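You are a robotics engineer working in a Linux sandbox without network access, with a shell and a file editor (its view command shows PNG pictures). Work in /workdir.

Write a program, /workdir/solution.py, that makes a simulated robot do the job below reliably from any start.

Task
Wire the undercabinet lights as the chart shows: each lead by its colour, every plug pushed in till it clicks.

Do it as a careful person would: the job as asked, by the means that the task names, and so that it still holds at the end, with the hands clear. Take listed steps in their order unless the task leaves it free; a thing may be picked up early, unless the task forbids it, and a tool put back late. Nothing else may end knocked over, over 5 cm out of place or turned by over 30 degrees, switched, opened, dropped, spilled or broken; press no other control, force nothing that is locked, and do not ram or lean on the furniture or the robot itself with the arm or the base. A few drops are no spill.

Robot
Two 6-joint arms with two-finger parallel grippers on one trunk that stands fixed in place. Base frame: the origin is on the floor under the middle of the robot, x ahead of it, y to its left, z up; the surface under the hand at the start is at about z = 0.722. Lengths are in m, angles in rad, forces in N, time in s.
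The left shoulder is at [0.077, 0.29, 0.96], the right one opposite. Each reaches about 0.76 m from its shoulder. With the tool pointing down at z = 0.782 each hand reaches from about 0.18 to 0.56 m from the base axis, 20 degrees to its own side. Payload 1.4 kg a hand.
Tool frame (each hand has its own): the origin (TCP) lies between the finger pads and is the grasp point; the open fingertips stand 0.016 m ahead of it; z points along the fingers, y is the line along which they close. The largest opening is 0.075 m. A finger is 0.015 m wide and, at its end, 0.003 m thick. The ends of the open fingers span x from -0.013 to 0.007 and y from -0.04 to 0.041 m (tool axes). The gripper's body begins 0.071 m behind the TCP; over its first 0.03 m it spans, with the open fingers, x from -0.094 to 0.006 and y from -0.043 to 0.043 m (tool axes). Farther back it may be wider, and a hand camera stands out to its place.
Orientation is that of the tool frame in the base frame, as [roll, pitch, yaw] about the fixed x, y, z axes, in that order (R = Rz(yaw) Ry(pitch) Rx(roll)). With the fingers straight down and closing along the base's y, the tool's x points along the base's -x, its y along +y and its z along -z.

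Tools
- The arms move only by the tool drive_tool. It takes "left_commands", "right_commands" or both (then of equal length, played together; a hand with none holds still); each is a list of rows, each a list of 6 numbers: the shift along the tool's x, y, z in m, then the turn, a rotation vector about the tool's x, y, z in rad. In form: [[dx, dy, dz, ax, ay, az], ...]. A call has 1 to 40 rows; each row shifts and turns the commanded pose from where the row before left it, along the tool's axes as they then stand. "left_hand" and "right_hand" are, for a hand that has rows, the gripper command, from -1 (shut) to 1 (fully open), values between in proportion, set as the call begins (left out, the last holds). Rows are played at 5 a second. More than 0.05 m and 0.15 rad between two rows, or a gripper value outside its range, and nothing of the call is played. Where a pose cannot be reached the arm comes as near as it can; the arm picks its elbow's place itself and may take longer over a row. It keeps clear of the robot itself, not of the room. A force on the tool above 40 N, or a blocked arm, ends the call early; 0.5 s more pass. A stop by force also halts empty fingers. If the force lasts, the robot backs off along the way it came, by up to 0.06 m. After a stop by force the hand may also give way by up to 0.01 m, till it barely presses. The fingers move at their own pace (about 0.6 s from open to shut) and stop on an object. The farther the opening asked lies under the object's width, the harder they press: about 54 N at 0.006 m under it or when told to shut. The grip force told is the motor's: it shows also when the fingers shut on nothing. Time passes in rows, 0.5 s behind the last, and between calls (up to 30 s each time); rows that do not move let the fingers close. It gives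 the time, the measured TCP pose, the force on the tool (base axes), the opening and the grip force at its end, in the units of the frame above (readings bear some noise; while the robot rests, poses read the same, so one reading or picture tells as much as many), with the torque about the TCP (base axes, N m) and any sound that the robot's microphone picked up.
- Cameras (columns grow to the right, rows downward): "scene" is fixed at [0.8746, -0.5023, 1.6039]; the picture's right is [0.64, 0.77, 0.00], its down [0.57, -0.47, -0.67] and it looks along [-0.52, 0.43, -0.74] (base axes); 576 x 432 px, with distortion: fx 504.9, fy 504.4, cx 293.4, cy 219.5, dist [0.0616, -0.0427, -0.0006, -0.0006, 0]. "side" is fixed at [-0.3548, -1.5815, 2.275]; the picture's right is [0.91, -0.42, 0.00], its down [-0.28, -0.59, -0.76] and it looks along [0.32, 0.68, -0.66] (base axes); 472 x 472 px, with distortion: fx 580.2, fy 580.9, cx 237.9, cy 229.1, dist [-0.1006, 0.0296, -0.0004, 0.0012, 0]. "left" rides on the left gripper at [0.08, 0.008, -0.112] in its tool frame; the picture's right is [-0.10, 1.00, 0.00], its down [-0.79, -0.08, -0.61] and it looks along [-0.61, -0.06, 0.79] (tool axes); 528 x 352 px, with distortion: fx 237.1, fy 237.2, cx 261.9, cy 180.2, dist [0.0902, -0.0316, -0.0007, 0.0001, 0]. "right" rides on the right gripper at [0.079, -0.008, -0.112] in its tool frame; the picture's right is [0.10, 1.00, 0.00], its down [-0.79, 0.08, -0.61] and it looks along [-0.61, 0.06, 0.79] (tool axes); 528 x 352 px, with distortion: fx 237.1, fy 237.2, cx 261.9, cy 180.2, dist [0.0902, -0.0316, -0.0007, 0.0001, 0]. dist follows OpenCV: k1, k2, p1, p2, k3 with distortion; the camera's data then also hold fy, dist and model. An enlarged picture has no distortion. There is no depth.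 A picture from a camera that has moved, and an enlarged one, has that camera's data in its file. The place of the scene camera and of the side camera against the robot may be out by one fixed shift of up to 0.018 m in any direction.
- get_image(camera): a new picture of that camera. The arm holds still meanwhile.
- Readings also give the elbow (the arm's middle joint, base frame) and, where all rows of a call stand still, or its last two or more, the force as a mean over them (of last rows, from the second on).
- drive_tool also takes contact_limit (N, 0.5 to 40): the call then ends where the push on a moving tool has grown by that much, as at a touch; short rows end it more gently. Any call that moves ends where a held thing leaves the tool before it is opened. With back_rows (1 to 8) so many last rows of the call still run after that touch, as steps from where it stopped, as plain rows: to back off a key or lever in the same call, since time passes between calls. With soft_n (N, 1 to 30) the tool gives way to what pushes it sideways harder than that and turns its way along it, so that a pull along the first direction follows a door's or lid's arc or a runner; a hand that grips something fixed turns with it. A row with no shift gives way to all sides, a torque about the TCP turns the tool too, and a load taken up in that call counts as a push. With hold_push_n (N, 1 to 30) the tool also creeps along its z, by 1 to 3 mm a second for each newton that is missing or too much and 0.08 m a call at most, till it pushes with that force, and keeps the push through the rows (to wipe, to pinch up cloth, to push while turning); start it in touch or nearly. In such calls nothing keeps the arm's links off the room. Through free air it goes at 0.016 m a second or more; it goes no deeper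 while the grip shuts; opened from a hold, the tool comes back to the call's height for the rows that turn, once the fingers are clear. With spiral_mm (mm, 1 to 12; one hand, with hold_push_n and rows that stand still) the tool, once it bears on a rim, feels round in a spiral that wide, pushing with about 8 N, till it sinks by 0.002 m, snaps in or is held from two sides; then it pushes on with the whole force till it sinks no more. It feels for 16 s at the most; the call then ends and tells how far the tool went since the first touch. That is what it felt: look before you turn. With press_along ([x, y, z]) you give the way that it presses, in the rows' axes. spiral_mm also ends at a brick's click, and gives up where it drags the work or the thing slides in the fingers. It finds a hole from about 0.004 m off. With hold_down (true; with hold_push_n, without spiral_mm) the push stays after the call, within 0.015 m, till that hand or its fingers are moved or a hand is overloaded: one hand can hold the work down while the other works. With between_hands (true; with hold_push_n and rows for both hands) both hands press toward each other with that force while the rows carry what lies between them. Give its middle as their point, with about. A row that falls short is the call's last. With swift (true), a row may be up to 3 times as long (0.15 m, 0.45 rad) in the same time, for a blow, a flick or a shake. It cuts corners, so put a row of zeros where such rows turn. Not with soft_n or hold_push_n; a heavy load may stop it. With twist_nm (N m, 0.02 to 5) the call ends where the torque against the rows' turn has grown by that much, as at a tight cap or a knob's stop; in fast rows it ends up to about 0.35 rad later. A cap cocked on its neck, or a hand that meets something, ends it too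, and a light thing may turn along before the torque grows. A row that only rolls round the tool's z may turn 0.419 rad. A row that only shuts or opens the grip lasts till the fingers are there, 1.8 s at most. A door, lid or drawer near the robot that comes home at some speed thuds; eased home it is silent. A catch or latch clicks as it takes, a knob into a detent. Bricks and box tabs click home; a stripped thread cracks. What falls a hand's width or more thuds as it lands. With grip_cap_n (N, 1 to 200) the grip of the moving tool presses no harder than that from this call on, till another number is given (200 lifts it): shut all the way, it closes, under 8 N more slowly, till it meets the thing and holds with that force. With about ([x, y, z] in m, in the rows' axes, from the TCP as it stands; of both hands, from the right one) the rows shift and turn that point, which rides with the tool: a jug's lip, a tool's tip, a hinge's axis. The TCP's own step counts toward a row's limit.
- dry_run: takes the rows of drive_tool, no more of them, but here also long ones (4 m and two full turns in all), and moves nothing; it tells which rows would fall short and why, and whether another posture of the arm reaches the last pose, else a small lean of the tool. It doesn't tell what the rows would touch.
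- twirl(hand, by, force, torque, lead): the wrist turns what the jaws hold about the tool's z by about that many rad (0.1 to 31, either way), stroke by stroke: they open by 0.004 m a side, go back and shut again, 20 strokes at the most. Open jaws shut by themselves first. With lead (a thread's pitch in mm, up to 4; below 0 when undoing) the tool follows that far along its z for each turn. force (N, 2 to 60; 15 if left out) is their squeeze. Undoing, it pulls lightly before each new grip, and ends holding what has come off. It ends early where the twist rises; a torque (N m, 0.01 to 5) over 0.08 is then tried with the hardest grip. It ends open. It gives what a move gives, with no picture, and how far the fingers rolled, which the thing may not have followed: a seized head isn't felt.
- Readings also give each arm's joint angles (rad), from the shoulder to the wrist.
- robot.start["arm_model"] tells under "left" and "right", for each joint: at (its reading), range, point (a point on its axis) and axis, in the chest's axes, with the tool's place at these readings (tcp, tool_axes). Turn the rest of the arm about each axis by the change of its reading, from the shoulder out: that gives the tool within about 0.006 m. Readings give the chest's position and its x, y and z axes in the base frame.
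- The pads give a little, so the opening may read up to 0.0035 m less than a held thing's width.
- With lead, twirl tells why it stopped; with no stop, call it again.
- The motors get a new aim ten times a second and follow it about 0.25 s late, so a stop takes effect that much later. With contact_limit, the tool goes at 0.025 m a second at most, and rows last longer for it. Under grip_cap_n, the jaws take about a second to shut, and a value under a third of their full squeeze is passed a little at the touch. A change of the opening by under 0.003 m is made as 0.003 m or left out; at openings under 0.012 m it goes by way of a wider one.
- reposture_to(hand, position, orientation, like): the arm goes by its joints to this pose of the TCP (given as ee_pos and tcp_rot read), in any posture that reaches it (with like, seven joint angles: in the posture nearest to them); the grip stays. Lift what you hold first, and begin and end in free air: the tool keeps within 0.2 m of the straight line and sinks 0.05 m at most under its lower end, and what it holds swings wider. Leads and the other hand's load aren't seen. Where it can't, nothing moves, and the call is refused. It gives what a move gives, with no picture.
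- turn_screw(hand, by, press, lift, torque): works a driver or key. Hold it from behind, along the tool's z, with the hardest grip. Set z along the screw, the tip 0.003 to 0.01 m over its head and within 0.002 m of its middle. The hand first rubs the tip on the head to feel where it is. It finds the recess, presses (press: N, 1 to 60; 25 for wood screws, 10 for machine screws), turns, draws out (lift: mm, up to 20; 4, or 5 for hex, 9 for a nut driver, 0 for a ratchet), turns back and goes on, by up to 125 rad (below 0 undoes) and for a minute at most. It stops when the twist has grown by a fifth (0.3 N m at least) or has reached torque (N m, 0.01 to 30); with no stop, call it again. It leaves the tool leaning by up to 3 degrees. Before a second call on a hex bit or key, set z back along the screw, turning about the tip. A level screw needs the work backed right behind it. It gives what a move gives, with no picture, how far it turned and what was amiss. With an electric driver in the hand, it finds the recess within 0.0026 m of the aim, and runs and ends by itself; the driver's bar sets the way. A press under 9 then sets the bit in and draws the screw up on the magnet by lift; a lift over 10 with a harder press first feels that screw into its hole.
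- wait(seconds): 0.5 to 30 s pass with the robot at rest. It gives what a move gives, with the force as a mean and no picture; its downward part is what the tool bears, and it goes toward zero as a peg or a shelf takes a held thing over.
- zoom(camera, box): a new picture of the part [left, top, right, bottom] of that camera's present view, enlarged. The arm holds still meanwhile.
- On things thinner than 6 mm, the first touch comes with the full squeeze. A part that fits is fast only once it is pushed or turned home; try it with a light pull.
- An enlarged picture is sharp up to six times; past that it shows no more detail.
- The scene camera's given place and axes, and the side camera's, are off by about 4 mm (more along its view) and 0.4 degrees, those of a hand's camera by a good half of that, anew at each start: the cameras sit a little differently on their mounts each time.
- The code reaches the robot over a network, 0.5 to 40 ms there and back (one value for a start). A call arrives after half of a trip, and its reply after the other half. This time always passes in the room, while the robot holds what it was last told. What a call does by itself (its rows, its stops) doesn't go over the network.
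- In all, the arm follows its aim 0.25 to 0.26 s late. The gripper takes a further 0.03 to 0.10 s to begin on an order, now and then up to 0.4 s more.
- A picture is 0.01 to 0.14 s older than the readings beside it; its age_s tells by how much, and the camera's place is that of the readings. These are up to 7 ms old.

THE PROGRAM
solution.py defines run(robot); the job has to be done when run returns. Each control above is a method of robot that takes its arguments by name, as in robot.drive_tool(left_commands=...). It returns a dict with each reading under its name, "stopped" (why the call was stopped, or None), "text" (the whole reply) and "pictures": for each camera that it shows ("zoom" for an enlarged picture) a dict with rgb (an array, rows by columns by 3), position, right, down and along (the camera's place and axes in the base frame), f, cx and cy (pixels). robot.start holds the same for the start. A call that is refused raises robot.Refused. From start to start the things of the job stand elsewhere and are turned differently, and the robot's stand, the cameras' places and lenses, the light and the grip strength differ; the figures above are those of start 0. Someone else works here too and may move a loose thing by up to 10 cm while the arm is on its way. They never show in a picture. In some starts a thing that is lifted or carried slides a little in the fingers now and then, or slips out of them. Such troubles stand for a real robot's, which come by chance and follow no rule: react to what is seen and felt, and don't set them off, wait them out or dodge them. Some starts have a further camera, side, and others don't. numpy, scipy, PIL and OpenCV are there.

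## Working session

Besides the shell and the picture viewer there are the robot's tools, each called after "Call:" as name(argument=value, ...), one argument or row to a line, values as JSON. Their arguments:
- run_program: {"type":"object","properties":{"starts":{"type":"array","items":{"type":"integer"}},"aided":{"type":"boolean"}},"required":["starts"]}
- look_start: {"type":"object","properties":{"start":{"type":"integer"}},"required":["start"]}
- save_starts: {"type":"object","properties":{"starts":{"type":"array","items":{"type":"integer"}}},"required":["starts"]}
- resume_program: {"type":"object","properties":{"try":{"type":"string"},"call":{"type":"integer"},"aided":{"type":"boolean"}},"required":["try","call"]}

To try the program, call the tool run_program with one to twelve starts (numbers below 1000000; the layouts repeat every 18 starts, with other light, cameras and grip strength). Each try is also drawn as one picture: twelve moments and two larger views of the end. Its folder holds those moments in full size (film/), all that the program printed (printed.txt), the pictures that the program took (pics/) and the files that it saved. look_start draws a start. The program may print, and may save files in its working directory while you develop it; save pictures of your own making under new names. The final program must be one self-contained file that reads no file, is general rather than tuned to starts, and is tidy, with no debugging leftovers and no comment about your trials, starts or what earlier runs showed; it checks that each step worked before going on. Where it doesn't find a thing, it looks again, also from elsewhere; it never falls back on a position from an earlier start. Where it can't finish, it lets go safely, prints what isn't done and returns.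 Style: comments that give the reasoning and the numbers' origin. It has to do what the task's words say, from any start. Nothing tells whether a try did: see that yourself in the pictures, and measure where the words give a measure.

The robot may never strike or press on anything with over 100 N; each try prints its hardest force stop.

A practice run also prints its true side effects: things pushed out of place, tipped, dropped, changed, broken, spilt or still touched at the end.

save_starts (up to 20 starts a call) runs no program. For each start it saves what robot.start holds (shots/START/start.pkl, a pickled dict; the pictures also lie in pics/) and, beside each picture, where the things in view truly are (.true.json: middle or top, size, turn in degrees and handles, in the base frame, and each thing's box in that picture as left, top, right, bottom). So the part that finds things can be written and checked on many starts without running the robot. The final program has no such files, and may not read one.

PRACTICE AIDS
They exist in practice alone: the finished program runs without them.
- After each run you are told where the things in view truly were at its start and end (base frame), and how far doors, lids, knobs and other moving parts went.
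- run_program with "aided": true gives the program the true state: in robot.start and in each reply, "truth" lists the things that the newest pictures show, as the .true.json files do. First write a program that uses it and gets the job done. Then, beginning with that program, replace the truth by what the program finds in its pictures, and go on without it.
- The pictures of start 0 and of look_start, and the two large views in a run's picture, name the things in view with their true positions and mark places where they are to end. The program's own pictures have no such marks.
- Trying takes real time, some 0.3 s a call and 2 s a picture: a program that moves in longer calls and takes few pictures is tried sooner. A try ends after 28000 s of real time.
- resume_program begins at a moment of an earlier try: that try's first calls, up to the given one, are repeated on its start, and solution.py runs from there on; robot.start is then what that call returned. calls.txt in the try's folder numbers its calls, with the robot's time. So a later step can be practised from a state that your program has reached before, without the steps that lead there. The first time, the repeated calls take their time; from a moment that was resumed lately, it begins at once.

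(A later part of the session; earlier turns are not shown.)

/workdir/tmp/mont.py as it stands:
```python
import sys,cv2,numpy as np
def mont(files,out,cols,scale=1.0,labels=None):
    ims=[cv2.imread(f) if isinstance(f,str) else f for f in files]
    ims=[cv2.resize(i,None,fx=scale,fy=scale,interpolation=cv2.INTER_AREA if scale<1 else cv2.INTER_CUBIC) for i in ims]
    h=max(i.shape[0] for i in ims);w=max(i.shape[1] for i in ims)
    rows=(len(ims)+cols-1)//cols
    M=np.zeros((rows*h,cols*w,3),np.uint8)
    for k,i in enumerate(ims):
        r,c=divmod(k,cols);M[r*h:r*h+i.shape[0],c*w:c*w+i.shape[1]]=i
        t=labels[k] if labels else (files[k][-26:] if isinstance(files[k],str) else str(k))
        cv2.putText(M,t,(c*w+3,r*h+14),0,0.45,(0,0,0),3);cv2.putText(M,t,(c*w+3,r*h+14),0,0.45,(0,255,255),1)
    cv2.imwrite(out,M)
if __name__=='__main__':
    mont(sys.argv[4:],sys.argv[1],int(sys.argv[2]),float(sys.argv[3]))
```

View /workdir/tmp/m1.png

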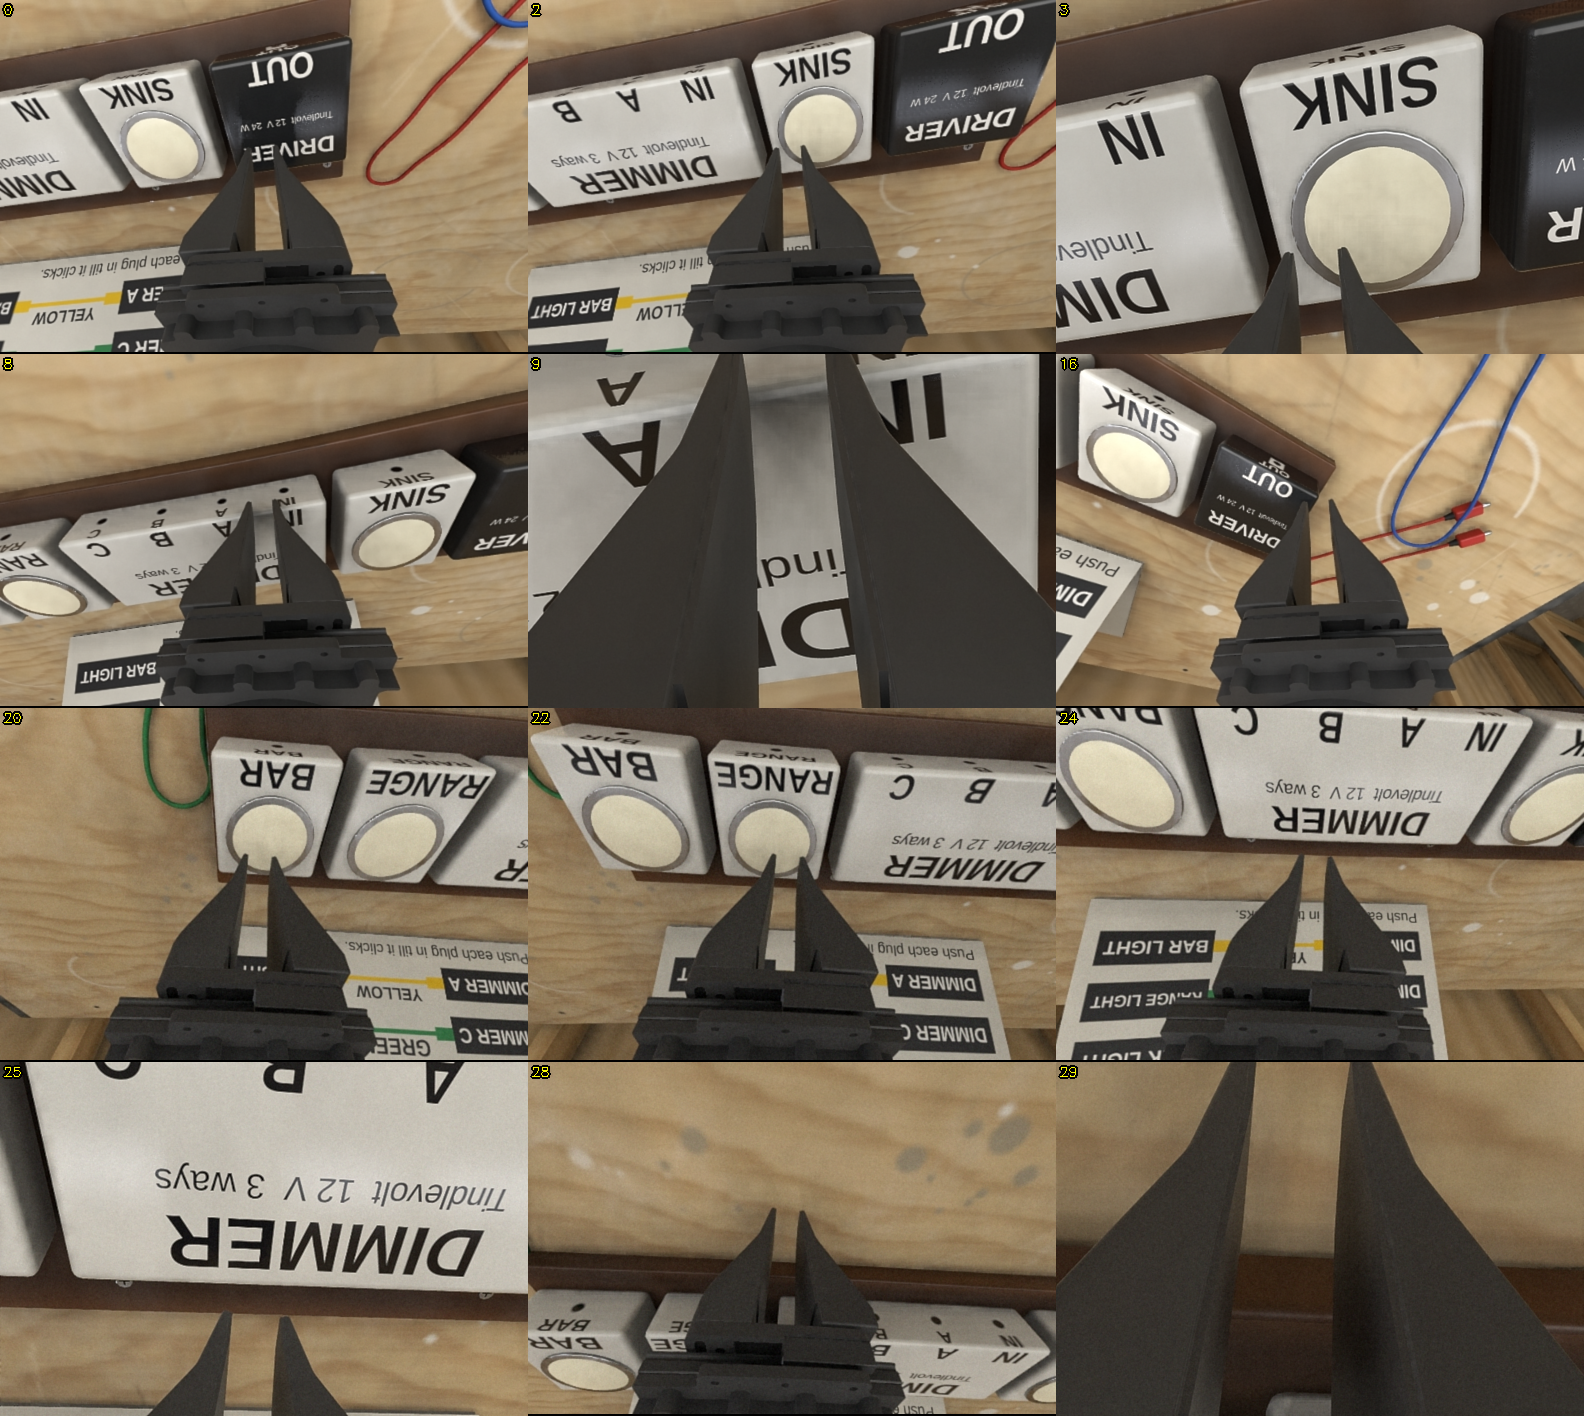

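```bash
cd /workdir; cat > dev/base1.py <<'E'
import numpy as np, cv2, math, pickle
from scipy.spatial.transform import Rotation as Rot
np.set_printoptions(precision=4,suppress=True,linewidth=200)
def rpy(a): return Rot.from_euler('xyz',a).as_matrix()
def rv(v): return cv2.Rodrigues(np.asarray(v,float))[0]
def vr(R): return Rot.from_matrix(R).as_rotvec()
FLIP=np.diag([-1.,1,-1])
def down(heading=0.,pitch=0.,roll=0.):
    return rv([0,0,heading])@rv([roll,0,0])@rv([0,-pitch,0])@FLIP
def angles(R):
    h,r,p=Rot.from_matrix(R@FLIP).as_euler('ZXY'); return np.array([h,-p,r])
def Kof(pic): return np.array([[pic['f'],0,pic['cx']],[0,pic.get('fy',pic['f']),pic['cy']],[0,0,1]])
def ray(pic,uv):
    uv=np.asarray(uv,float).reshape(-1,1,2)
    n=cv2.undistortPoints(uv,Kof(pic),np.array(pic.get('dist',[0]*5),float)).reshape(-1,2)
    return n[:,:1]*pic['right']+n[:,1:]*pic['down']+pic['along']
def onz(pic,uv,z):
    d=ray(pic,uv); return pic['position']+d*((z-pic['position'][2])/d[:,2:])
def proj(pic,P):
    P=np.asarray(P,float).reshape(-1,3)-pic['position']
    c=np.stack([P@pic['right'],P@pic['down'],P@pic['along']],1)
    return cv2.projectPoints(c,np.zeros(3),np.zeros(3),Kof(pic),np.array(pic.get('dist',[0]*5),float))[0].reshape(-1,2)
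class Kin:
    def __init__(s,start,side):
        m=start['arm_model'][side]; k=[0,1,3,4,5,6]
        s.at=np.array(m['at'])[k]; s.rng=np.array(m['range'])[k]; s.pt=np.array(m['point'])[k]+start['chest position']; s.ax=np.array(m['axis'])[k]
        s.ax/=np.linalg.norm(s.ax,axis=1)[:,None]
        s.tcp=np.array(m['tcp'])+start['chest position']; s.R0=Rot.from_matrix(np.array(m['tool_axes']).T).as_matrix()
    def fk(s,q):
        R=np.eye(3);t=np.zeros(3);A=[];P=[]
        for a,p,d in zip(s.ax,s.pt,q-s.at):
            A.append(R@a);P.append(R@p+t); Rj=rv(a*d); t=t+R@(p-Rj@p); R=R@Rj
        p=R@s.tcp+t; A=np.array(A);P=np.array(P)
        return p,R@s.R0,np.vstack([np.cross(A,p-P).T,A.T])
    def ik(s,p,R,q=None):
        q=s.at.copy() if q is None else q.copy()
        for _ in range(40):
            pp,RR,J=s.fk(q); e=np.r_[p-pp,cv2.Rodrigues(R@RR.T)[0].ravel()]
            if np.abs(e).max()<1e-4: return q
            d=np.linalg.solve(J.T@J+1e-5*np.eye(6),J.T@e); q+=d*min(1,0.5/np.abs(d).max())
        return None
    def margin(s,q): return -9 if q is None else float(np.minimum(q-s.rng[:,0],s.rng[:,1]-q).min())
class H:
    def __init__(s,robot,side):
        s.r=robot;s.side=side;s.upd(robot.start);s.verbose=True
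    def upd(s,o):
        s.o=o
        s.p=np.array(o[s.side+'_ee_pos']);s.R=rpy(o[s.side+'_tcp_rot']);s.q=np.array(o[s.side+'_joint angles'])[[0,1,3,4,5,6]]
    def rows(s,way,step=0.03,astep=0.13):
        rows=[];p0=s.p;a0=angles(s.R);Rk=s.R
        for p,a in way:
            p=np.array(p,float);a=np.array(list(a)+[0]*(3-len(a)),float)
            n=max(1,int(math.ceil(max(np.linalg.norm(p-p0)/step,np.linalg.norm(a-a0)/astep))))
            for k in range(1,n+1):
                Rn=down(*(a0+(a-a0)*k/n)); rows.append([float(x) for x in list(Rk.T@(p-p0)/n)+list(vr(Rk.T@Rn))]);Rk=Rn
            p0,a0=p,a
        return rows
    def drive(s,rows,**kw):
        if 'grip' in kw: kw[s.side+'_hand']=kw.pop('grip')
        o=s.r.drive_tool(**{s.side+'_commands':rows},**kw); s.upd(o)
        return o
    def extra(s):
        return ' / '.join(l for l in s.o['text'].split('\n') if not l.startswith(('left_','right_','chest','time_s','left joints','right joints')))
    def go(s,p,a=None,step=0.03,hold=0,**kw):
        a=angles(s.R) if a is None else a
        rows=s.rows([(p,a)],step)+[[0.]*6]*hold
        while rows: o=s.drive(rows[:40],**kw); rows=rows[40:]
        R=down(*a)
        if s.verbose: print(s.side,'t',o['time_s'],'cmd',np.array(p),np.round(np.degrees(a)),'err',np.round((s.p-p)*1e3,1),np.round(np.degrees(vr(s.R@R.T)),2),'F',o[s.side+'_contact_force'],'w',o[s.side+'_width'],s.extra())
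        return o
E
cat > tmp/reach.py <<'E'
import sys;sys.path.insert(0,'dev')
from base1 import *
d=pickle.load(open('shots/0/start.pkl','rb'))
k=Kin(d,'left')
print(k.fk(k.at)[1], rpy(d['left_tcp_rot']))
for pitch in (-20,0,10,20,30,40):
    out=[]
    for y in (0.3,0.15,0.05,-0.05,-0.15):
        xs=[x for x in np.arange(0.15,0.8,0.01) if k.margin(k.ik(np.array([x,y,0.75]),down(0,np.radians(pitch))))>0.1]
        out.append((y,round(min(xs),2),round(max(xs),2)) if xs else (y,None))
    print(pitch,[tuple(float(v) if v is not None else v for v in o) for o in out])
E
python3 tmp/reach.py
```

```text
[[-0.9999  0.0097  0.0034]
 [ 0.0097  0.9999 -0.0104]
 [-0.0035 -0.0103 -0.9999]] [[-0.9999  0.0106  0.0039]
 [ 0.0106  0.9999 -0.0106]
 [-0.004  -0.0106 -0.9999]]
-20 [(0.3, 0.15, 0.45), (0.15, 0.15, 0.43), (0.05, 0.15, 0.39), (-0.05, 0.15, 0.33), (-0.15, 0.15, 0.22)]
0 [(0.3, 0.15, 0.55), (0.15, 0.15, 0.53), (0.05, 0.15, 0.48), (-0.05, 0.15, 0.42), (-0.15, 0.15, 0.3)]
10 [(0.3, 0.19, 0.59), (0.15, 0.15, 0.57), (0.05, 0.15, 0.53), (-0.05, 0.15, 0.46), (-0.15, 0.15, 0.34)]
20 [(0.3, 0.23, 0.63), (0.15, 0.15, 0.61), (0.05, 0.15, 0.57), (-0.05, 0.15, 0.5), (-0.15, 0.15, 0.39)]
30 [(0.3, 0.28, 0.67), (0.15, 0.15, 0.65), (0.05, 0.15, 0.61), (-0.05, 0.15, 0.55), (-0.15, 0.15, 0.43)]
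40 [(0.3, 0.32, 0.71), (0.15, 0.15, 0.69), (0.05, 0.15, 0.65), (-0.05, 0.15, 0.59), (-0.15, 0.15, 0.48)]
```

```bash
cd /workdir; cat dev/base1.py > solution.py; cat >> solution.py <<'E'
def run(robot):
    log=[]
    L=H(robot,'left');R=H(robot,'right')
    def snap(h,zoom=None):
        o=robot.get_image(camera=h.side); log.append((h.side,h.o,o['pictures'][h.side]))
        if zoom:
            o=robot.zoom(camera=h.side,box=zoom); log.append((h.side,h.o,o['pictures']['zoom']))
    R.go([0.33,-0.42,0.90],[0,0])
    L.go([0.36,0.30,0.85],[0,0],grip=-0.63)
    for k in range(5): L.go(L.p,None)
    for z in (0.732,0.77,0.82,0.9):
      for a in ([0,-0.5],[0,-0.25],[0,0],[0,0.3],[0,0.6],[0.6,0],[1.57,0],[1.57,0.5]):
        rows=L.rows([([0.37,0.3,z],a)],step=1,astep=9)
        Rm=down(*a); rows+=[[float(x) for x in Rm.T@[-0.006,0,0]]+[0.,0.,0.]]*36
        o=robot.dry_run(left_commands=rows); print('DRY',z,a,o['text'][:130])
    for h,sg,y0 in ((L,1,-0.015),(R,-1,-0.015)):
        h.go([0.36,y0+sg*0.3,0.85],[0,0],grip=-0.63)
        for x,y,z,a in [(0.45,0.24,0.80,[0,0.35]),(0.45,0.14,0.80,[0,0.35]),(0.45,0.04,0.80,[0,0.35]),(0.45,-0.04,0.80,[0,0.45]),(0.47,0.0,0.82,[0,0.7]),(0.47,0.2,0.82,[0,0.7]),
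                  (0.48,0.15,0.90,[0,0.2]),(0.48,0.0,0.90,[0,0.3]),(0.45,0.15,0.86,[-sg*0.8,0.3]),(0.45,0.15,0.86,[sg*0.6,0.3]),(0.40,0.15,0.84,[-sg*1.5,0.0]),(0.40,0.15,0.84,[0,0.0])]:
            h.go([x,y0+sg*y,z],a,hold=3); snap(h,[132,20,396,196] if z<0.83 else None)
        for pitch in (0.0,0.26,0.52):
            for y in (0.23,0.09,0.0):
                h.go([0.375,y0+sg*y,0.76],[0,pitch],hold=3); snap(h)
        h.go([0.35,y0+sg*0.1,0.85],[0,0]); h.go([0.33,sg*0.42,0.90],[0,0])
    o=robot.zoom(camera='scene',box=[220,180,480,390]); log.append(('scene',None,o['pictures']['zoom']))
    pickle.dump(log,open('log.pkl','wb'))
E
```

```text
(no output)
```

Call:
run_program(
  starts=[0],
)

```text
start 0: the program ran to its end; ended at 121 s after 142 calls; force stops 0; side effects: none; picture: runs/004_start0/film.png
truly, at the start (base frame, m): red lead middle [0.502, 0.394, 0.725]; red plug middle [0.41, 0.488, 0.729], turned -126.0 degrees; red plug middle [0.385, 0.454, 0.729], turned -126.0 degrees; blue lead middle [0.363, 0.403, 0.73]; blue plug middle [0.234, 0.381, 0.729], turned -70.0 degrees; blue plug middle [0.248, 0.341, 0.729], turned -70.0 degrees; green lead middle [0.39, -0.284, 0.725]; green plug middle [0.258, -0.258, 0.729], turned -68.0 degrees; green plug middle [0.274, -0.297, 0.729], turned -68.0 degrees; yellow lead middle [0.353, -0.467, 0.725]; yellow plug middle [0.237, -0.405, 0.729], turned -109.0 degrees; yellow plug middle [0.223, -0.445, 0.729], turned -109.0 degrees
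truly, at the end (base frame, m): red lead middle [0.502, 0.394, 0.725]; red plug middle [0.41, 0.488, 0.729], turned -126.0 degrees; red plug middle [0.385, 0.454, 0.729], turned -126.0 degrees; blue lead middle [0.363, 0.403, 0.73]; blue plug middle [0.234, 0.381, 0.729], turned -70.0 degrees; blue plug middle [0.248, 0.341, 0.729], turned -70.0 degrees; green lead middle [0.39, -0.284, 0.725]; green plug middle [0.258, -0.258, 0.729], turned -68.0 degrees; green plug middle [0.274, -0.297, 0.729], turned -68.0 degrees; yellow lead middle [0.353, -0.467, 0.725]; yellow plug middle [0.237, -0.405, 0.729], turned -109.0 degrees; yellow plug middle [0.223, -0.445, 0.729], turned -109.0 degrees
ht t 72.4 cmd [ 0.45  -0.055  0.8  ] [ 0. 20.] err [ 0.9 -1.6  0.7] [ 0.19  0.23 -0.25] F [-5.8, -4.3, 0.1] w 0.0141 
right t 74.2 cmd [0.45  0.025 0.8  ] [ 0. 26.] err [1.9 1.8 0.6] [0.19 0.12 0.41] F [0.4, -0.1, 1.5] w 0.0141 
right t 75.8 cmd [ 0.47  -0.015  0.82 ] [ 0. 40.] err [-5.6 -4.2 -6. ] [-0.78  1.2  -0.85] F [5.3, 3.9, -0.9] w 0.0141 
right t 78.4 cmd [ 0.47  -0.215  0.82 ] [ 0. 40.] err [ 1.6 -0.7  0.2] [-0.16 -0.17 -0.85] F [5.4, 0.9, -1.7] w 0.0141 
right t 80.4 cmd [ 0.48  -0.165  0.9  ] [ 0. 11.] err [ 1.3 -0.7  4.3] [-0.3  -1.55  1.11] F [-7.4, -3.7, -1.8] w 0.0141 
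right t 82.8 cmd [ 0.48  -0.015  0.9  ] [ 0. 17.] err [-0.1  3.3  1.7] [0.85 0.29 0.29] F [-9.1, -6.3, -1.6] w 0.0141 
right t 85.3 cmd [ 0.45  -0.165  0.86 ] [46. 17.] err [-5.1 -2.6 -1.2] [-1.    0.87 -1.48] F [6.6, 2.6, -1.3] w 0.0141 
right t 88.7 cmd [ 0.45  -0.165  0.86 ] [-34.  17.] err [1.2 3.1 2.6] [ 0.95 -0.5   1.39] F [1.5, 0.1, 0.6] w 0.0141 
right t 93.3 cmd [ 0.4   -0.165  0.84 ] [86.  0.] err [ 0.9  0.2 -2.4] [ 0.14  0.31 -1.28] F [5.0, 2.5, -1.1] w 0.0141 
right t 96.8 cmd [ 0.4   -0.165  0.84 ] [0. 0.] err [-0.2 -0.9  0.6] [-0.2  -0.29  1.18] F [3.7, 1.6, -1.3] w 0.0141 
right t 98.8 cmd [ 0.375 -0.245  0.76 ] [0. 0.] err [-0.8  0.   2.6] [-0.49  0.   -0.72] F [-0.2, -0.5, 2.8] w 0.0141 
right t 101.0 cmd [ 0.375 -0.105  0.76 ] [0. 0.] err [ 0.3 -0.2  0.2] [ 0.21 -0.4   0.72] F [-5.6, -3.4, 1.3] w 0.0141 
right t 103.0 cmd [ 0.375 -0.015  0.76 ] [0. 0.] err [-0.9 -1.4 -0.3] [0.32 0.   0.03] F [-6.3, -4.2, 2.2] w 0.0141 
right t 105.7 cmd [ 0.375 -0.245  0.76 ] [ 0. 15.] err [-3.4 -2.3 -0.3] [-0.75  0.98 -1.09] F [1.1, -0.2, -1.5] w 0.0141 
right t 107.9 cmd [ 0.375 -0.105  0.76 ] [ 0. 15.] err [0.2 2.7 2.4] [ 1.09 -0.79  1.19] F [-4.0, -1.9, 1.1] w 0.0141 
right t 109.7 cmd [ 0.375 -0.015  0.76 ] [ 0. 15.] err [ 1.2  1.7 -0.2] [-0.14  0.11  0.17] F [-4.8, -4.8, 1.0] w 0.0141 
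right t 112.4 cmd [ 0.375 -0.245  0.76 ] [ 0. 30.] err [-6.4 -5.9 -1.7] [-0.72  0.58 -1.53] F [2.1, 1.5, -2.3] w 0.0141 
right t 114.6 cmd [ 0.375 -0.105  0.76 ] [ 0. 30.] err [1.6 7.2 4.8] [ 0.53 -0.91  1.49] F [-1.1, -1.7, 1.3] w 0.0141 
right t 116.3 cmd [ 0.375 -0.015  0.76 ] [ 0. 30.] err [-0.2  0.6 -0.9] [0.18 0.29 0.01] F [-3.4, -5.2, 2.6] w 0.0141 
right t 117.9 cmd [ 0.35  -0.115  0.85 ] [0. 0.] err [ 7.2 -1.4 -4.8] [-0.75 -1.99 -1.71] F [0.5, 0.9, -2.6] w 0.0141 
right t 120.7 cmd [ 0.33 -0.42  0.9 ] [0. 0.] err [ 2.1 -4.8  4.9] [-0.49  1.49 -0.31] F [-5.1, 2.1, -1.2] w 0.0141
```

```bash
cd /workdir; head -62 runs/004_start0/printed.txt | cut -c1-150 | sed 's/left hand would fall short//'
```

```text
right t 2.8 cmd [ 0.33 -0.42  0.9 ] [0. 0.] err [-3.1  2.2  1.2] [-0.26  0.69 -1.18] F [-4.4, 1.6, 0.1] w 0.075 
left t 4.9 cmd [0.36 0.3  0.85] [0. 0.] err [-2.3 -0.3  3. ] [0.09 0.52 1.01] F [0.1, -0.1, 2.3] w 0.0138 
left t 5.6 cmd [0.3577 0.2997 0.853 ] [ 1. -1.  0.] err [ 1.8  0.5 -1.1] [ 0.   -0.34 -0.4 ] F [-1.0, -0.3, 2.3] w 0.0138 
left t 6.4 cmd [0.3595 0.3002 0.8519] [ 1. -0.  0.] err [0. 0. 0.] [-0. -0.  0.] F [-1.5, 0.1, 1.9] w 0.0138 
left t 7.1 cmd [0.3595 0.3002 0.8519] [ 1. -0.  0.] err [-0.1  0.  -0.1] [-0. -0.  0.] F [-1.6, 1.0, 1.7] w 0.0138 
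left t 7.8 cmd [0.3594 0.3002 0.8518] [ 1. -0.  0.] err [0. 0. 0.] [-0. -0.  0.] F [-1.5, -0.7, 2.3] w 0.0138 
left t 8.6 cmd [0.3594 0.3002 0.8518] [ 1. -0.  0.] err [0. 0. 0.] [-0. -0.  0.] F [-1.8, 0.1, 2.2] w 0.0138 
DRY 0.732 [0, -0.5] every row is in reach
DRY 0.732 [0, -0.25] : row 26, 27, 28, 29, 30, 31, 32, 33, 34, 35, 36, 37 (row 26: the arm would meet the robot's body; shor
DRY 0.732 [0, 0] : row 19, 20, 21, 22, 23, 24, 25, 26, 27, 28, 29, 30, 31, 32, 33, 34, 35, 36, 37 (row 19: the arm would 
DRY 0.732 [0, 0.3] : row 14, 15, 16, 17, 18, 19, 20, 21, 22, 23, 24, 25, 26, 27, 28, 29, 30, 31, 32, 33, 34, 35, 36, 37 (ro
DRY 0.732 [0, 0.6] : row 12, 13, 14, 15, 16, 17, 18, 19, 20, 21, 22, 23, 24, 25, 26, 27, 28, 29, 30, 31, 32, 33, 34, 35, 36
DRY 0.732 [0.6, 0] : row 21, 22, 23, 24, 25, 26, 27, 28, 29, 30, 31, 32, 33, 34, 35, 36, 37 (row 21: the arm would meet the
DRY 0.732 [1.57, 0] : row 29, 30, 31, 32, 33, 34, 35, 36, 37 (row 29: the arm would meet the robot's body; short by 0.005 m 
DRY 0.732 [1.57, 0.5] : row 29, 30, 31, 32, 33, 34, 35, 36, 37 (row 29: the arm would meet the robot's body; short by 0.005 
DRY 0.77 [0, -0.5] : row 37 (row 37: the arm would meet the robot's body; short by 0.005 m and 0.0 rad; no clear posture re
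DRY 0.77 [0, -0.25] : row 36, 37 (row 36: the arm would meet the robot's body; short by 0.003 m and 0.0 rad; no clear postur
DRY 0.77 [0, 0] : row 29, 30, 31, 32, 33, 34, 35, 36, 37 (row 29: the arm would meet the robot's body; short by 0.004 m 
DRY 0.77 [0, 0.3] : row 14, 15, 16, 17, 18, 19, 20, 21, 22, 23, 24, 25, 26, 27, 28, 29, 30, 31, 32, 33, 34, 35, 36, 37 (ro
DRY 0.77 [0, 0.6] : row 11, 12, 13, 14, 15, 16, 17, 18, 19, 20, 21, 22, 23, 24, 25, 26, 27, 28, 29, 30, 31, 32, 33, 34, 35
DRY 0.77 [0.6, 0] : row 32, 33, 34, 35, 36, 37 (row 32: the arm would meet the robot's body; short by 0.009 m and 0.0 rad;
DRY 0.77 [1.57, 0] : row 29, 30, 31, 32, 33, 34, 35, 36, 37 (row 29: the arm would meet the robot's body; short by 0.005 m 
DRY 0.77 [1.57, 0.5] : row 29, 30, 31, 32, 33, 34, 35, 36, 37 (row 29: the arm would meet the robot's body; short by 0.005 m
DRY 0.82 [0, -0.5] : row 34, 35, 36, 37 (row 34: the arm would meet the robot's body; short by 0.006 m and 0.0 rad; no clea
DRY 0.82 [0, -0.25] : row 31, 32, 33, 34, 35, 36, 37 (row 31: the arm would meet the robot's body; short by 0.006 m and 0.0 
DRY 0.82 [0, 0] : row 26, 27, 28, 29, 30, 31, 32, 33, 34, 35, 36, 37 (row 26: the arm would meet the robot's body; short
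DRY 0.82 [0, 0.3] : row 24, 25, 26, 27, 28, 29, 30, 31, 32, 33, 34, 35, 36, 37 (row 24: the arm would meet the robot's bod
DRY 0.82 [0, 0.6] : row 12, 13, 14, 15, 16, 17, 18, 19, 20, 21, 22, 23, 24, 25, 26, 27, 28, 29, 30, 31, 32, 33, 34, 35, 36
DRY 0.82 [0.6, 0] : row 30, 31, 32, 33, 34, 35, 36, 37 (row 30: the arm would meet the robot's body; short by 0.005 m and 
DRY 0.82 [1.57, 0] : row 32, 33, 34, 35, 36, 37 (row 32: the arm would meet the robot's body; short by 0.006 m and 0.0 rad;
DRY 0.82 [1.57, 0.5] : row 31, 32, 33, 34, 35, 36, 37 (row 31: the arm would meet the robot's body; short by 0.004 m and 0.0
DRY 0.9 [0, -0.5] : row 1, 2, 3, 4, 5 (row 1: joint 4 at its end (1 is at the shoulder); short by 0.007 m and 0.07 rad; an
DRY 0.9 [0, -0.25] : row 34, 35, 36, 37 (row 34: the arm would meet the robot's body; short by 0.005 m and 0.0 rad; no clea
DRY 0.9 [0, 0] : row 28, 29, 30, 31, 32, 33, 34, 35, 36, 37 (row 28: the arm would meet the robot's body; short by 0.00
DRY 0.9 [0, 0.3] : row 21, 22, 23, 24, 25, 26, 27, 28, 29, 30, 31, 32, 33, 34, 35, 36, 37 (row 21: the arm would meet the
DRY 0.9 [0, 0.6] : row 17, 18, 19, 20, 21, 22, 23, 24, 25, 26, 27, 28, 29, 30, 31, 32, 33, 34, 35, 36, 37 (row 17: the ar
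DRY 0.9 [0.6, 0] : row 34, 35, 36, 37 (row 34: the arm would meet the robot's body; short by 0.004 m and 0.0 rad; no clea
DRY 0.9 [1.57, 0] : row 35, 36, 37 (row 35: the arm would meet the robot's body; short by 0.004 m and 0.0 rad; no clear po
DRY 0.9 [1.57, 0.5] : row 36, 37 (row 36: the arm would meet the robot's body; short by 0.008 m and 0.0 rad; no clear postur
left t 10.1 cmd [0.36  0.285 0.85 ] [0. 0.] err [-1.4  1.8  0.1] [-0.03  0.11 -1.01] F [-0.1, -0.1, 2.3] w 0.0138 
left t 12.2 cmd [0.45  0.225 0.8  ] [ 0. 20.] err [ 0.  -1.5 -0.4] [-0.19  0.17  0.14] F [1.6, -0.1, 2.2] w 0.0138 
left t 14.2 cmd [0.45  0.125 0.8  ] [ 0. 20.] err [3.7 2.4 1. ] [ 0.35 -0.92  0.16] F [-5.2, 3.4, 0.6] w 0.0138 
left t 16.2 cmd [0.45  0.025 0.8  ] [ 0. 20.] err [ 0.5 -5.1  1.2] [-0.89  0.06 -0.12] F [-5.7, 4.5, 1.1] w 0.0138 
left t 18.0 cmd [ 0.45  -0.055  0.8  ] [ 0. 26.] err [-4.9 32.3  1.2] [ 8.49  1.14 -0.72] F [-6.0, 12.7, 10.9] w 0.0129 
left t 19.8 cmd [ 0.47  -0.015  0.82 ] [ 0. 40.] err [  3.  -23.4  -5. ] [-7.1  -0.54  0.89] F [0.8, -2.1, 1.6] w 0.0138 
left t 22.6 cmd [0.47  0.185 0.82 ] [ 0. 40.] err [-1.9 -2.2 -7.5] [-0.6   0.57  0.57] F [4.3, -1.9, -1.7] w 0.0138 
left t 24.6 cmd [0.48  0.135 0.9  ] [ 0. 11.] err [2.2 0.1 3.6] [ 0.08 -1.32 -0.87] F [-8.7, 3.2, -0.9] w 0.0138 
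left t 26.9 cmd [ 0.48  -0.015  0.9  ] [ 0. 17.] err [  9.2 -10.    4.5] [-2.58 -2.25 -0.25] F [-5.2, 3.2, -0.9] w 0.0138 
left t 29.5 cmd [0.45  0.135 0.86 ] [-46.  17.] err [-13.3  10.2   7.4] [2.62 2.73 1.2 ] F [2.5, -0.6, 0.1] w 0.0138 
left t 32.9 cmd [0.45  0.135 0.86 ] [34. 17.] err [-0.5  0.  -1.9] [-0.73 -0.15 -1.21] F [-4.7, 4.4, -0.7] w 0.0138 
left t 37.5 cmd [0.4   0.135 0.84 ] [-86.   0.] err [-0.3 -0.2 -2.1] [0.23 0.74 1.17] F [5.7, -2.9, -1.9] w 0.0138 
left t 41.0 cmd [0.4   0.135 0.84 ] [0. 0.] err [-1.5 -0.8  1.3] [ 0.32 -0.12 -1.29] F [3.0, -1.2, -1.3] w 0.0138 
left t 43.0 cmd [0.375 0.215 0.76 ] [0. 0.] err [-0.2  0.9  2. ] [ 0.32 -0.17  1.01] F [-0.2, -1.0, 2.5] w 0.0138 
left t 45.2 cmd [0.375 0.075 0.76 ] [0. 0.] err [0.3 0.  1.4] [-0.32 -0.51 -0.72] F [-4.7, 3.8, 1.7] w 0.0138 
left t 47.1 cmd [ 0.375 -0.015  0.76 ] [0. 0.] err [-0.2 -1.   0.1] [-0.38 -0.17 -0.21] F [-5.5, 3.7, 1.8] w 0.0138 
left t 49.9 cmd [0.375 0.215 0.76 ] [ 0. 15.] err [-3.9  0.3 -2.2] [0.58 1.21 0.93] F [4.3, -1.3, -2.8] w 0.0138 
left t 52.0 cmd [0.375 0.075 0.76 ] [ 0. 15.] err [ 3.3 -2.1  4.5] [-0.7  -0.97 -0.91] F [-2.9, 3.0, 2.3] w 0.0138 
left t 53.8 cmd [ 0.375 -0.015  0.76 ] [ 0. 15.] err [-1.4  0.5 -2.7] [-0.2  -0.    0.15] F [-4.6, 4.7, 1.2] w 0.0138 
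left t 56.5 cmd [0.375 0.215 0.76 ] [ 0. 30.] err [-5.6  2.9  0. ] [1.12 0.92 1.13] F [4.0, -1.8, -4.1] w 0.0138 
left t 58.7 cmd [0.375 0.075 0.76 ] [ 0. 30.] err [ 2.5 -2.5  5.5] [-0.78 -0.8  -1.46] F [-3.5, 4.2, 1.4] w 0.0138 
left t 60.5 cmd [ 0.375 -0.015  0.76 ] [ 0. 30.] err [ 0.7 -1.4 -0.4] [-0.08  0.06  0.05] F [-3.8, 5.3, 1.9] w 0.0138 
left t 62.0 cmd [0.35  0.085 0.85 ] [0. 0.] err [ 4.8  0.8 -3.4] [ 0.4  -1.77  1.7 ] F [0.6, -1.0, -2.5] w 0.0138 
```

```bash
cd /workdir; cat > tmp/a.py <<'E'
import sys;sys.path.insert(0,'dev');sys.path.insert(0,'tmp')
from base1 import *
from mont import mont
l=pickle.load(open('runs/004_start0/log.pkl','rb'))
print(len(l))
def grid(im,s):
    im=cv2.resize(im[...,::-1],None,fx=s,fy=s,interpolation=cv2.INTER_CUBIC)
    return im
idx=[2,3,10,11,12,13,20,23,26]
mont([l[i][2]['rgb'][...,::-1] for i in idx],'tmp/m1.png',3,1.0,[str(i) for i in idx])
cv2.imwrite('tmp/m2.png',grid(l[-1][2]['rgb'],2.5))
E
python3 tmp/a.py
```

```text
55
```

View /workdir/tmp/m1.png

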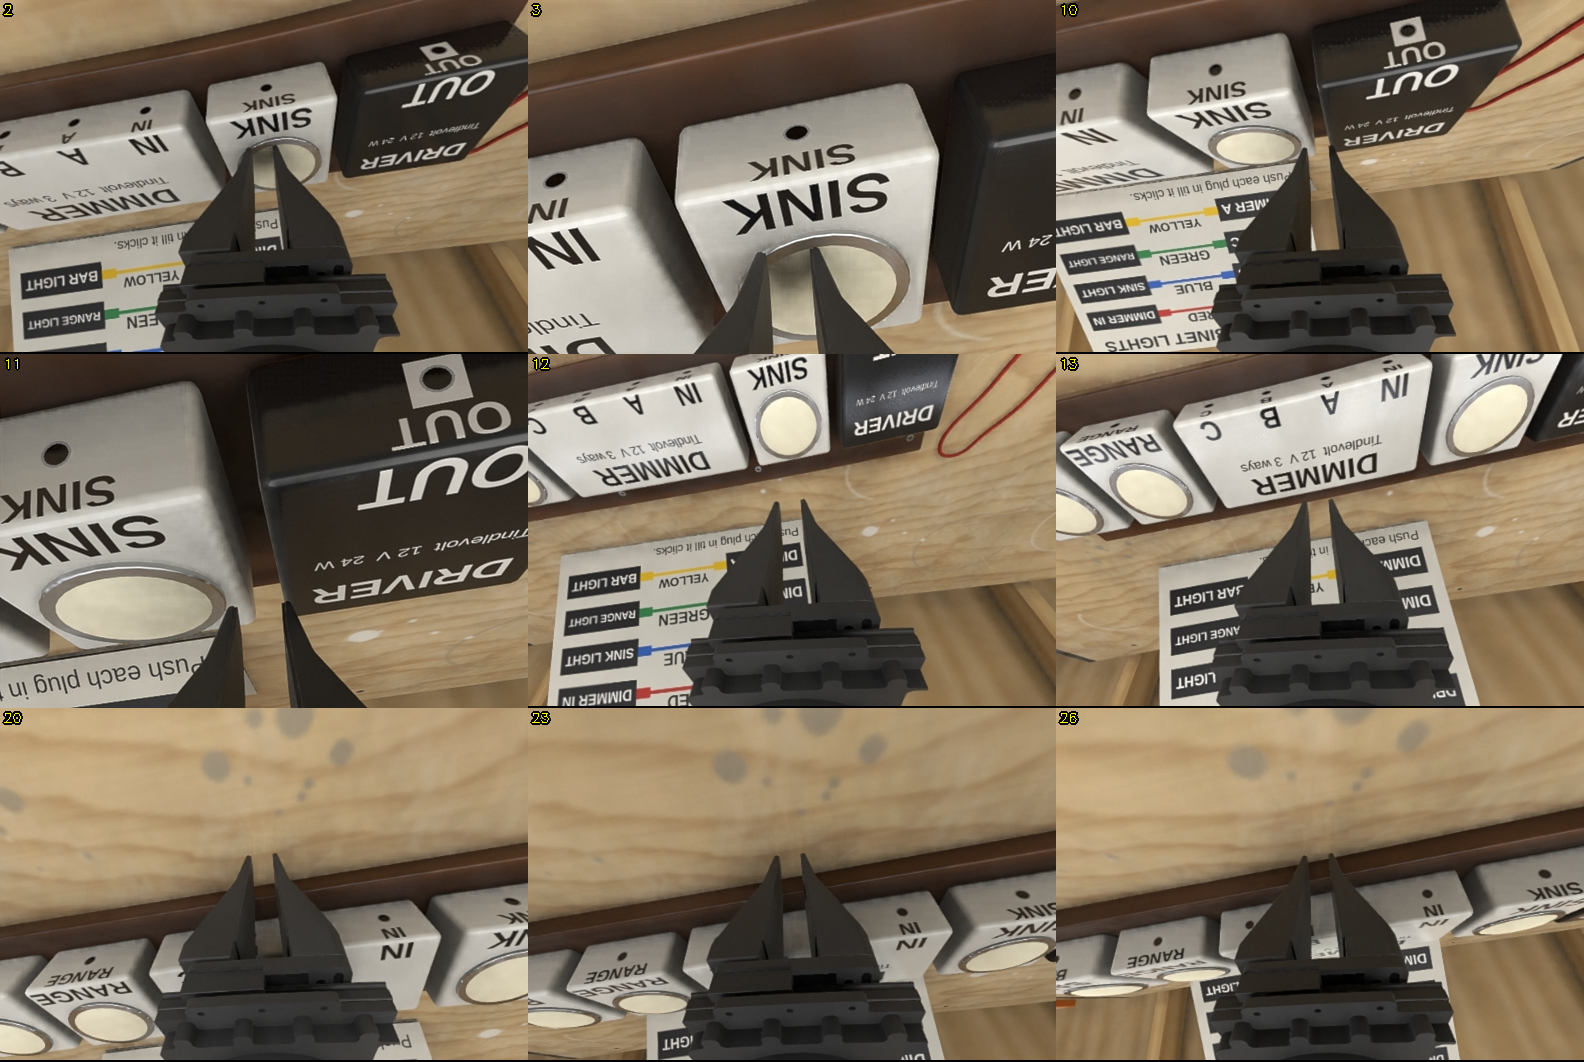

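View /workdir/tmp/m2.png

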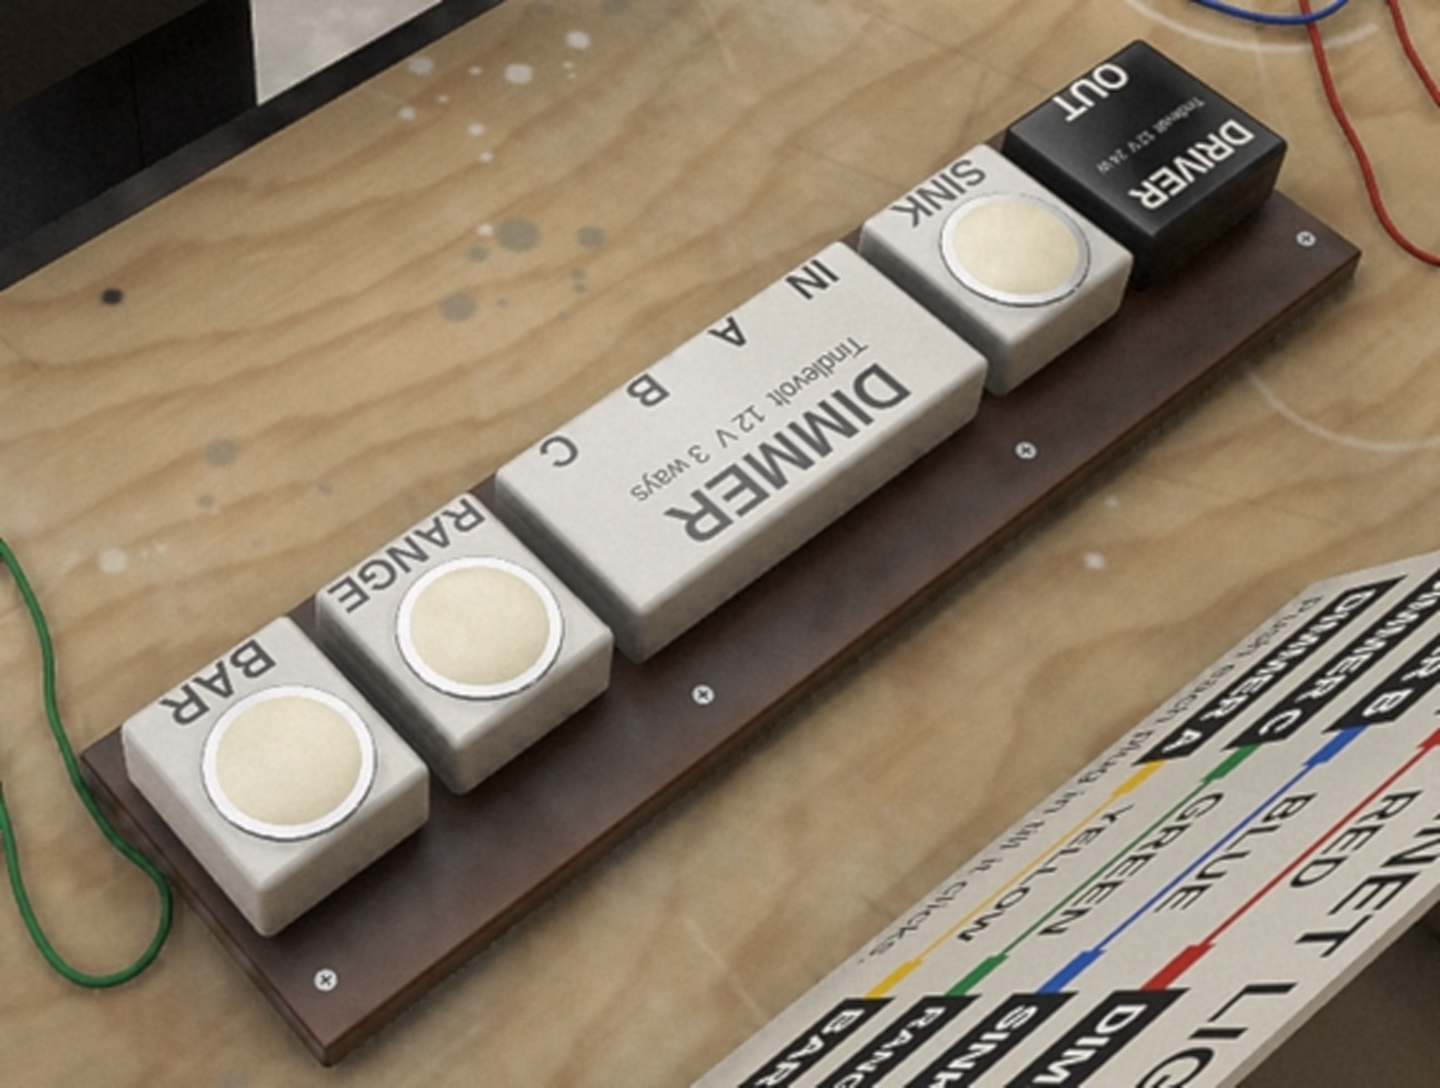

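```bash
cd /workdir; cat > tmp/a.py <<'E'
import sys;sys.path.insert(0,'dev');sys.path.insert(0,'tmp')
from base1 import *
l=pickle.load(open('runs/004_start0/log.pkl','rb'))
pic=l[-1][2]
f=lambda uv,z: onz(pic,(np.array(uv)+0.5)/2.5-0.5,z)
print('board bottom',f([(328,1067)],0.722))
for z in (0.730,0.734,0.738): print(z,f([(328,1050),(80,753),(1362,254)],z).ravel())
print('bottom', f([(264,937),(462,793),(637,662),(1000,396)],0.734))
for z in (0.765,0.775,0.785): print(z,f([(262,893),(460,745),(635,615),(1000,350)],z).ravel())
for n,c in dict(bar=[(122,725),(290,617),(430,782),(262,893)],rng=[(315,595),(472,492),(613,630),(460,745)],dim=[(495,473),(843,240),(988,365),(635,615)],sink=[(860,222),(988,143),(1132,258),(1000,350)],drv=[(1005,128),(1140,40),(1287,143),(1145,237)]).items():
    print(n,f(c,0.775)[:,:2].ravel())
print(f([(288,763),(480,627),(1015,249),(202,763),(377,763),(216,763),(362,763)],0.778))
print(f([(560,450),(647,390),(730,330),(812,278)],0.775))
E
python3 tmp/a.py
```

```text
board bottom [[ 0.5475 -0.2758  0.722 ]]
0.73 [ 0.5456 -0.274   0.73    0.3932 -0.2732  0.73    0.5491  0.3064  0.73  ]
0.734 [ 0.5471 -0.2751  0.734   0.3954 -0.2743  0.734   0.5506  0.3027  0.734 ]
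0.738 [ 0.5486 -0.2761  0.738   0.3976 -0.2753  0.738   0.5521  0.299   0.738 ]
bottom [[ 0.4993 -0.2665  0.734 ]
 [ 0.5004 -0.1747  0.734 ]
 [ 0.5003 -0.0858  0.734 ]
 [ 0.502   0.1204  0.734 ]]
0.765 [ 0.499  -0.2653  0.765   0.4983 -0.1742  0.765   0.4979 -0.0871  0.765   0.4991  0.1163  0.765 ]
0.775 [ 0.5035 -0.2682  0.775   0.5028 -0.1781  0.775   0.5024 -0.0921  0.775   0.5036  0.1089  0.775 ]
0.785 [ 0.508  -0.271   0.785   0.5073 -0.182   0.785   0.5069 -0.097   0.785   0.5081  0.1015  0.785 ]
bar [ 0.4182 -0.2668  0.4205 -0.1917  0.5074 -0.196   0.5035 -0.2682]
rng [ 0.4188 -0.1785  0.4203 -0.1022  0.502  -0.1028  0.5028 -0.1781]
dim [ 0.4191 -0.0893  0.4208  0.103   0.5058  0.0993  0.5024 -0.0921]
sink [0.4183 0.1159 0.4217 0.1925 0.5055 0.1888 0.5036 0.1089]
drv [0.4203 0.205  0.4221 0.2938 0.5052 0.2928 0.5013 0.2022]
[[ 0.4705 -0.2311  0.778 ]
 [ 0.4708 -0.1413  0.778 ]
 [ 0.4722  0.1526  0.778 ]
 [ 0.4509 -0.2547  0.778 ]
 [ 0.4908 -0.2068  0.778 ]
 [ 0.4541 -0.2509  0.778 ]
 [ 0.4874 -0.2109  0.778 ]]
[[ 0.427  -0.0624  0.775 ]
 [ 0.4269 -0.0155  0.775 ]
 [ 0.4257  0.0319  0.775 ]
 [ 0.4274  0.0778  0.775 ]]
```

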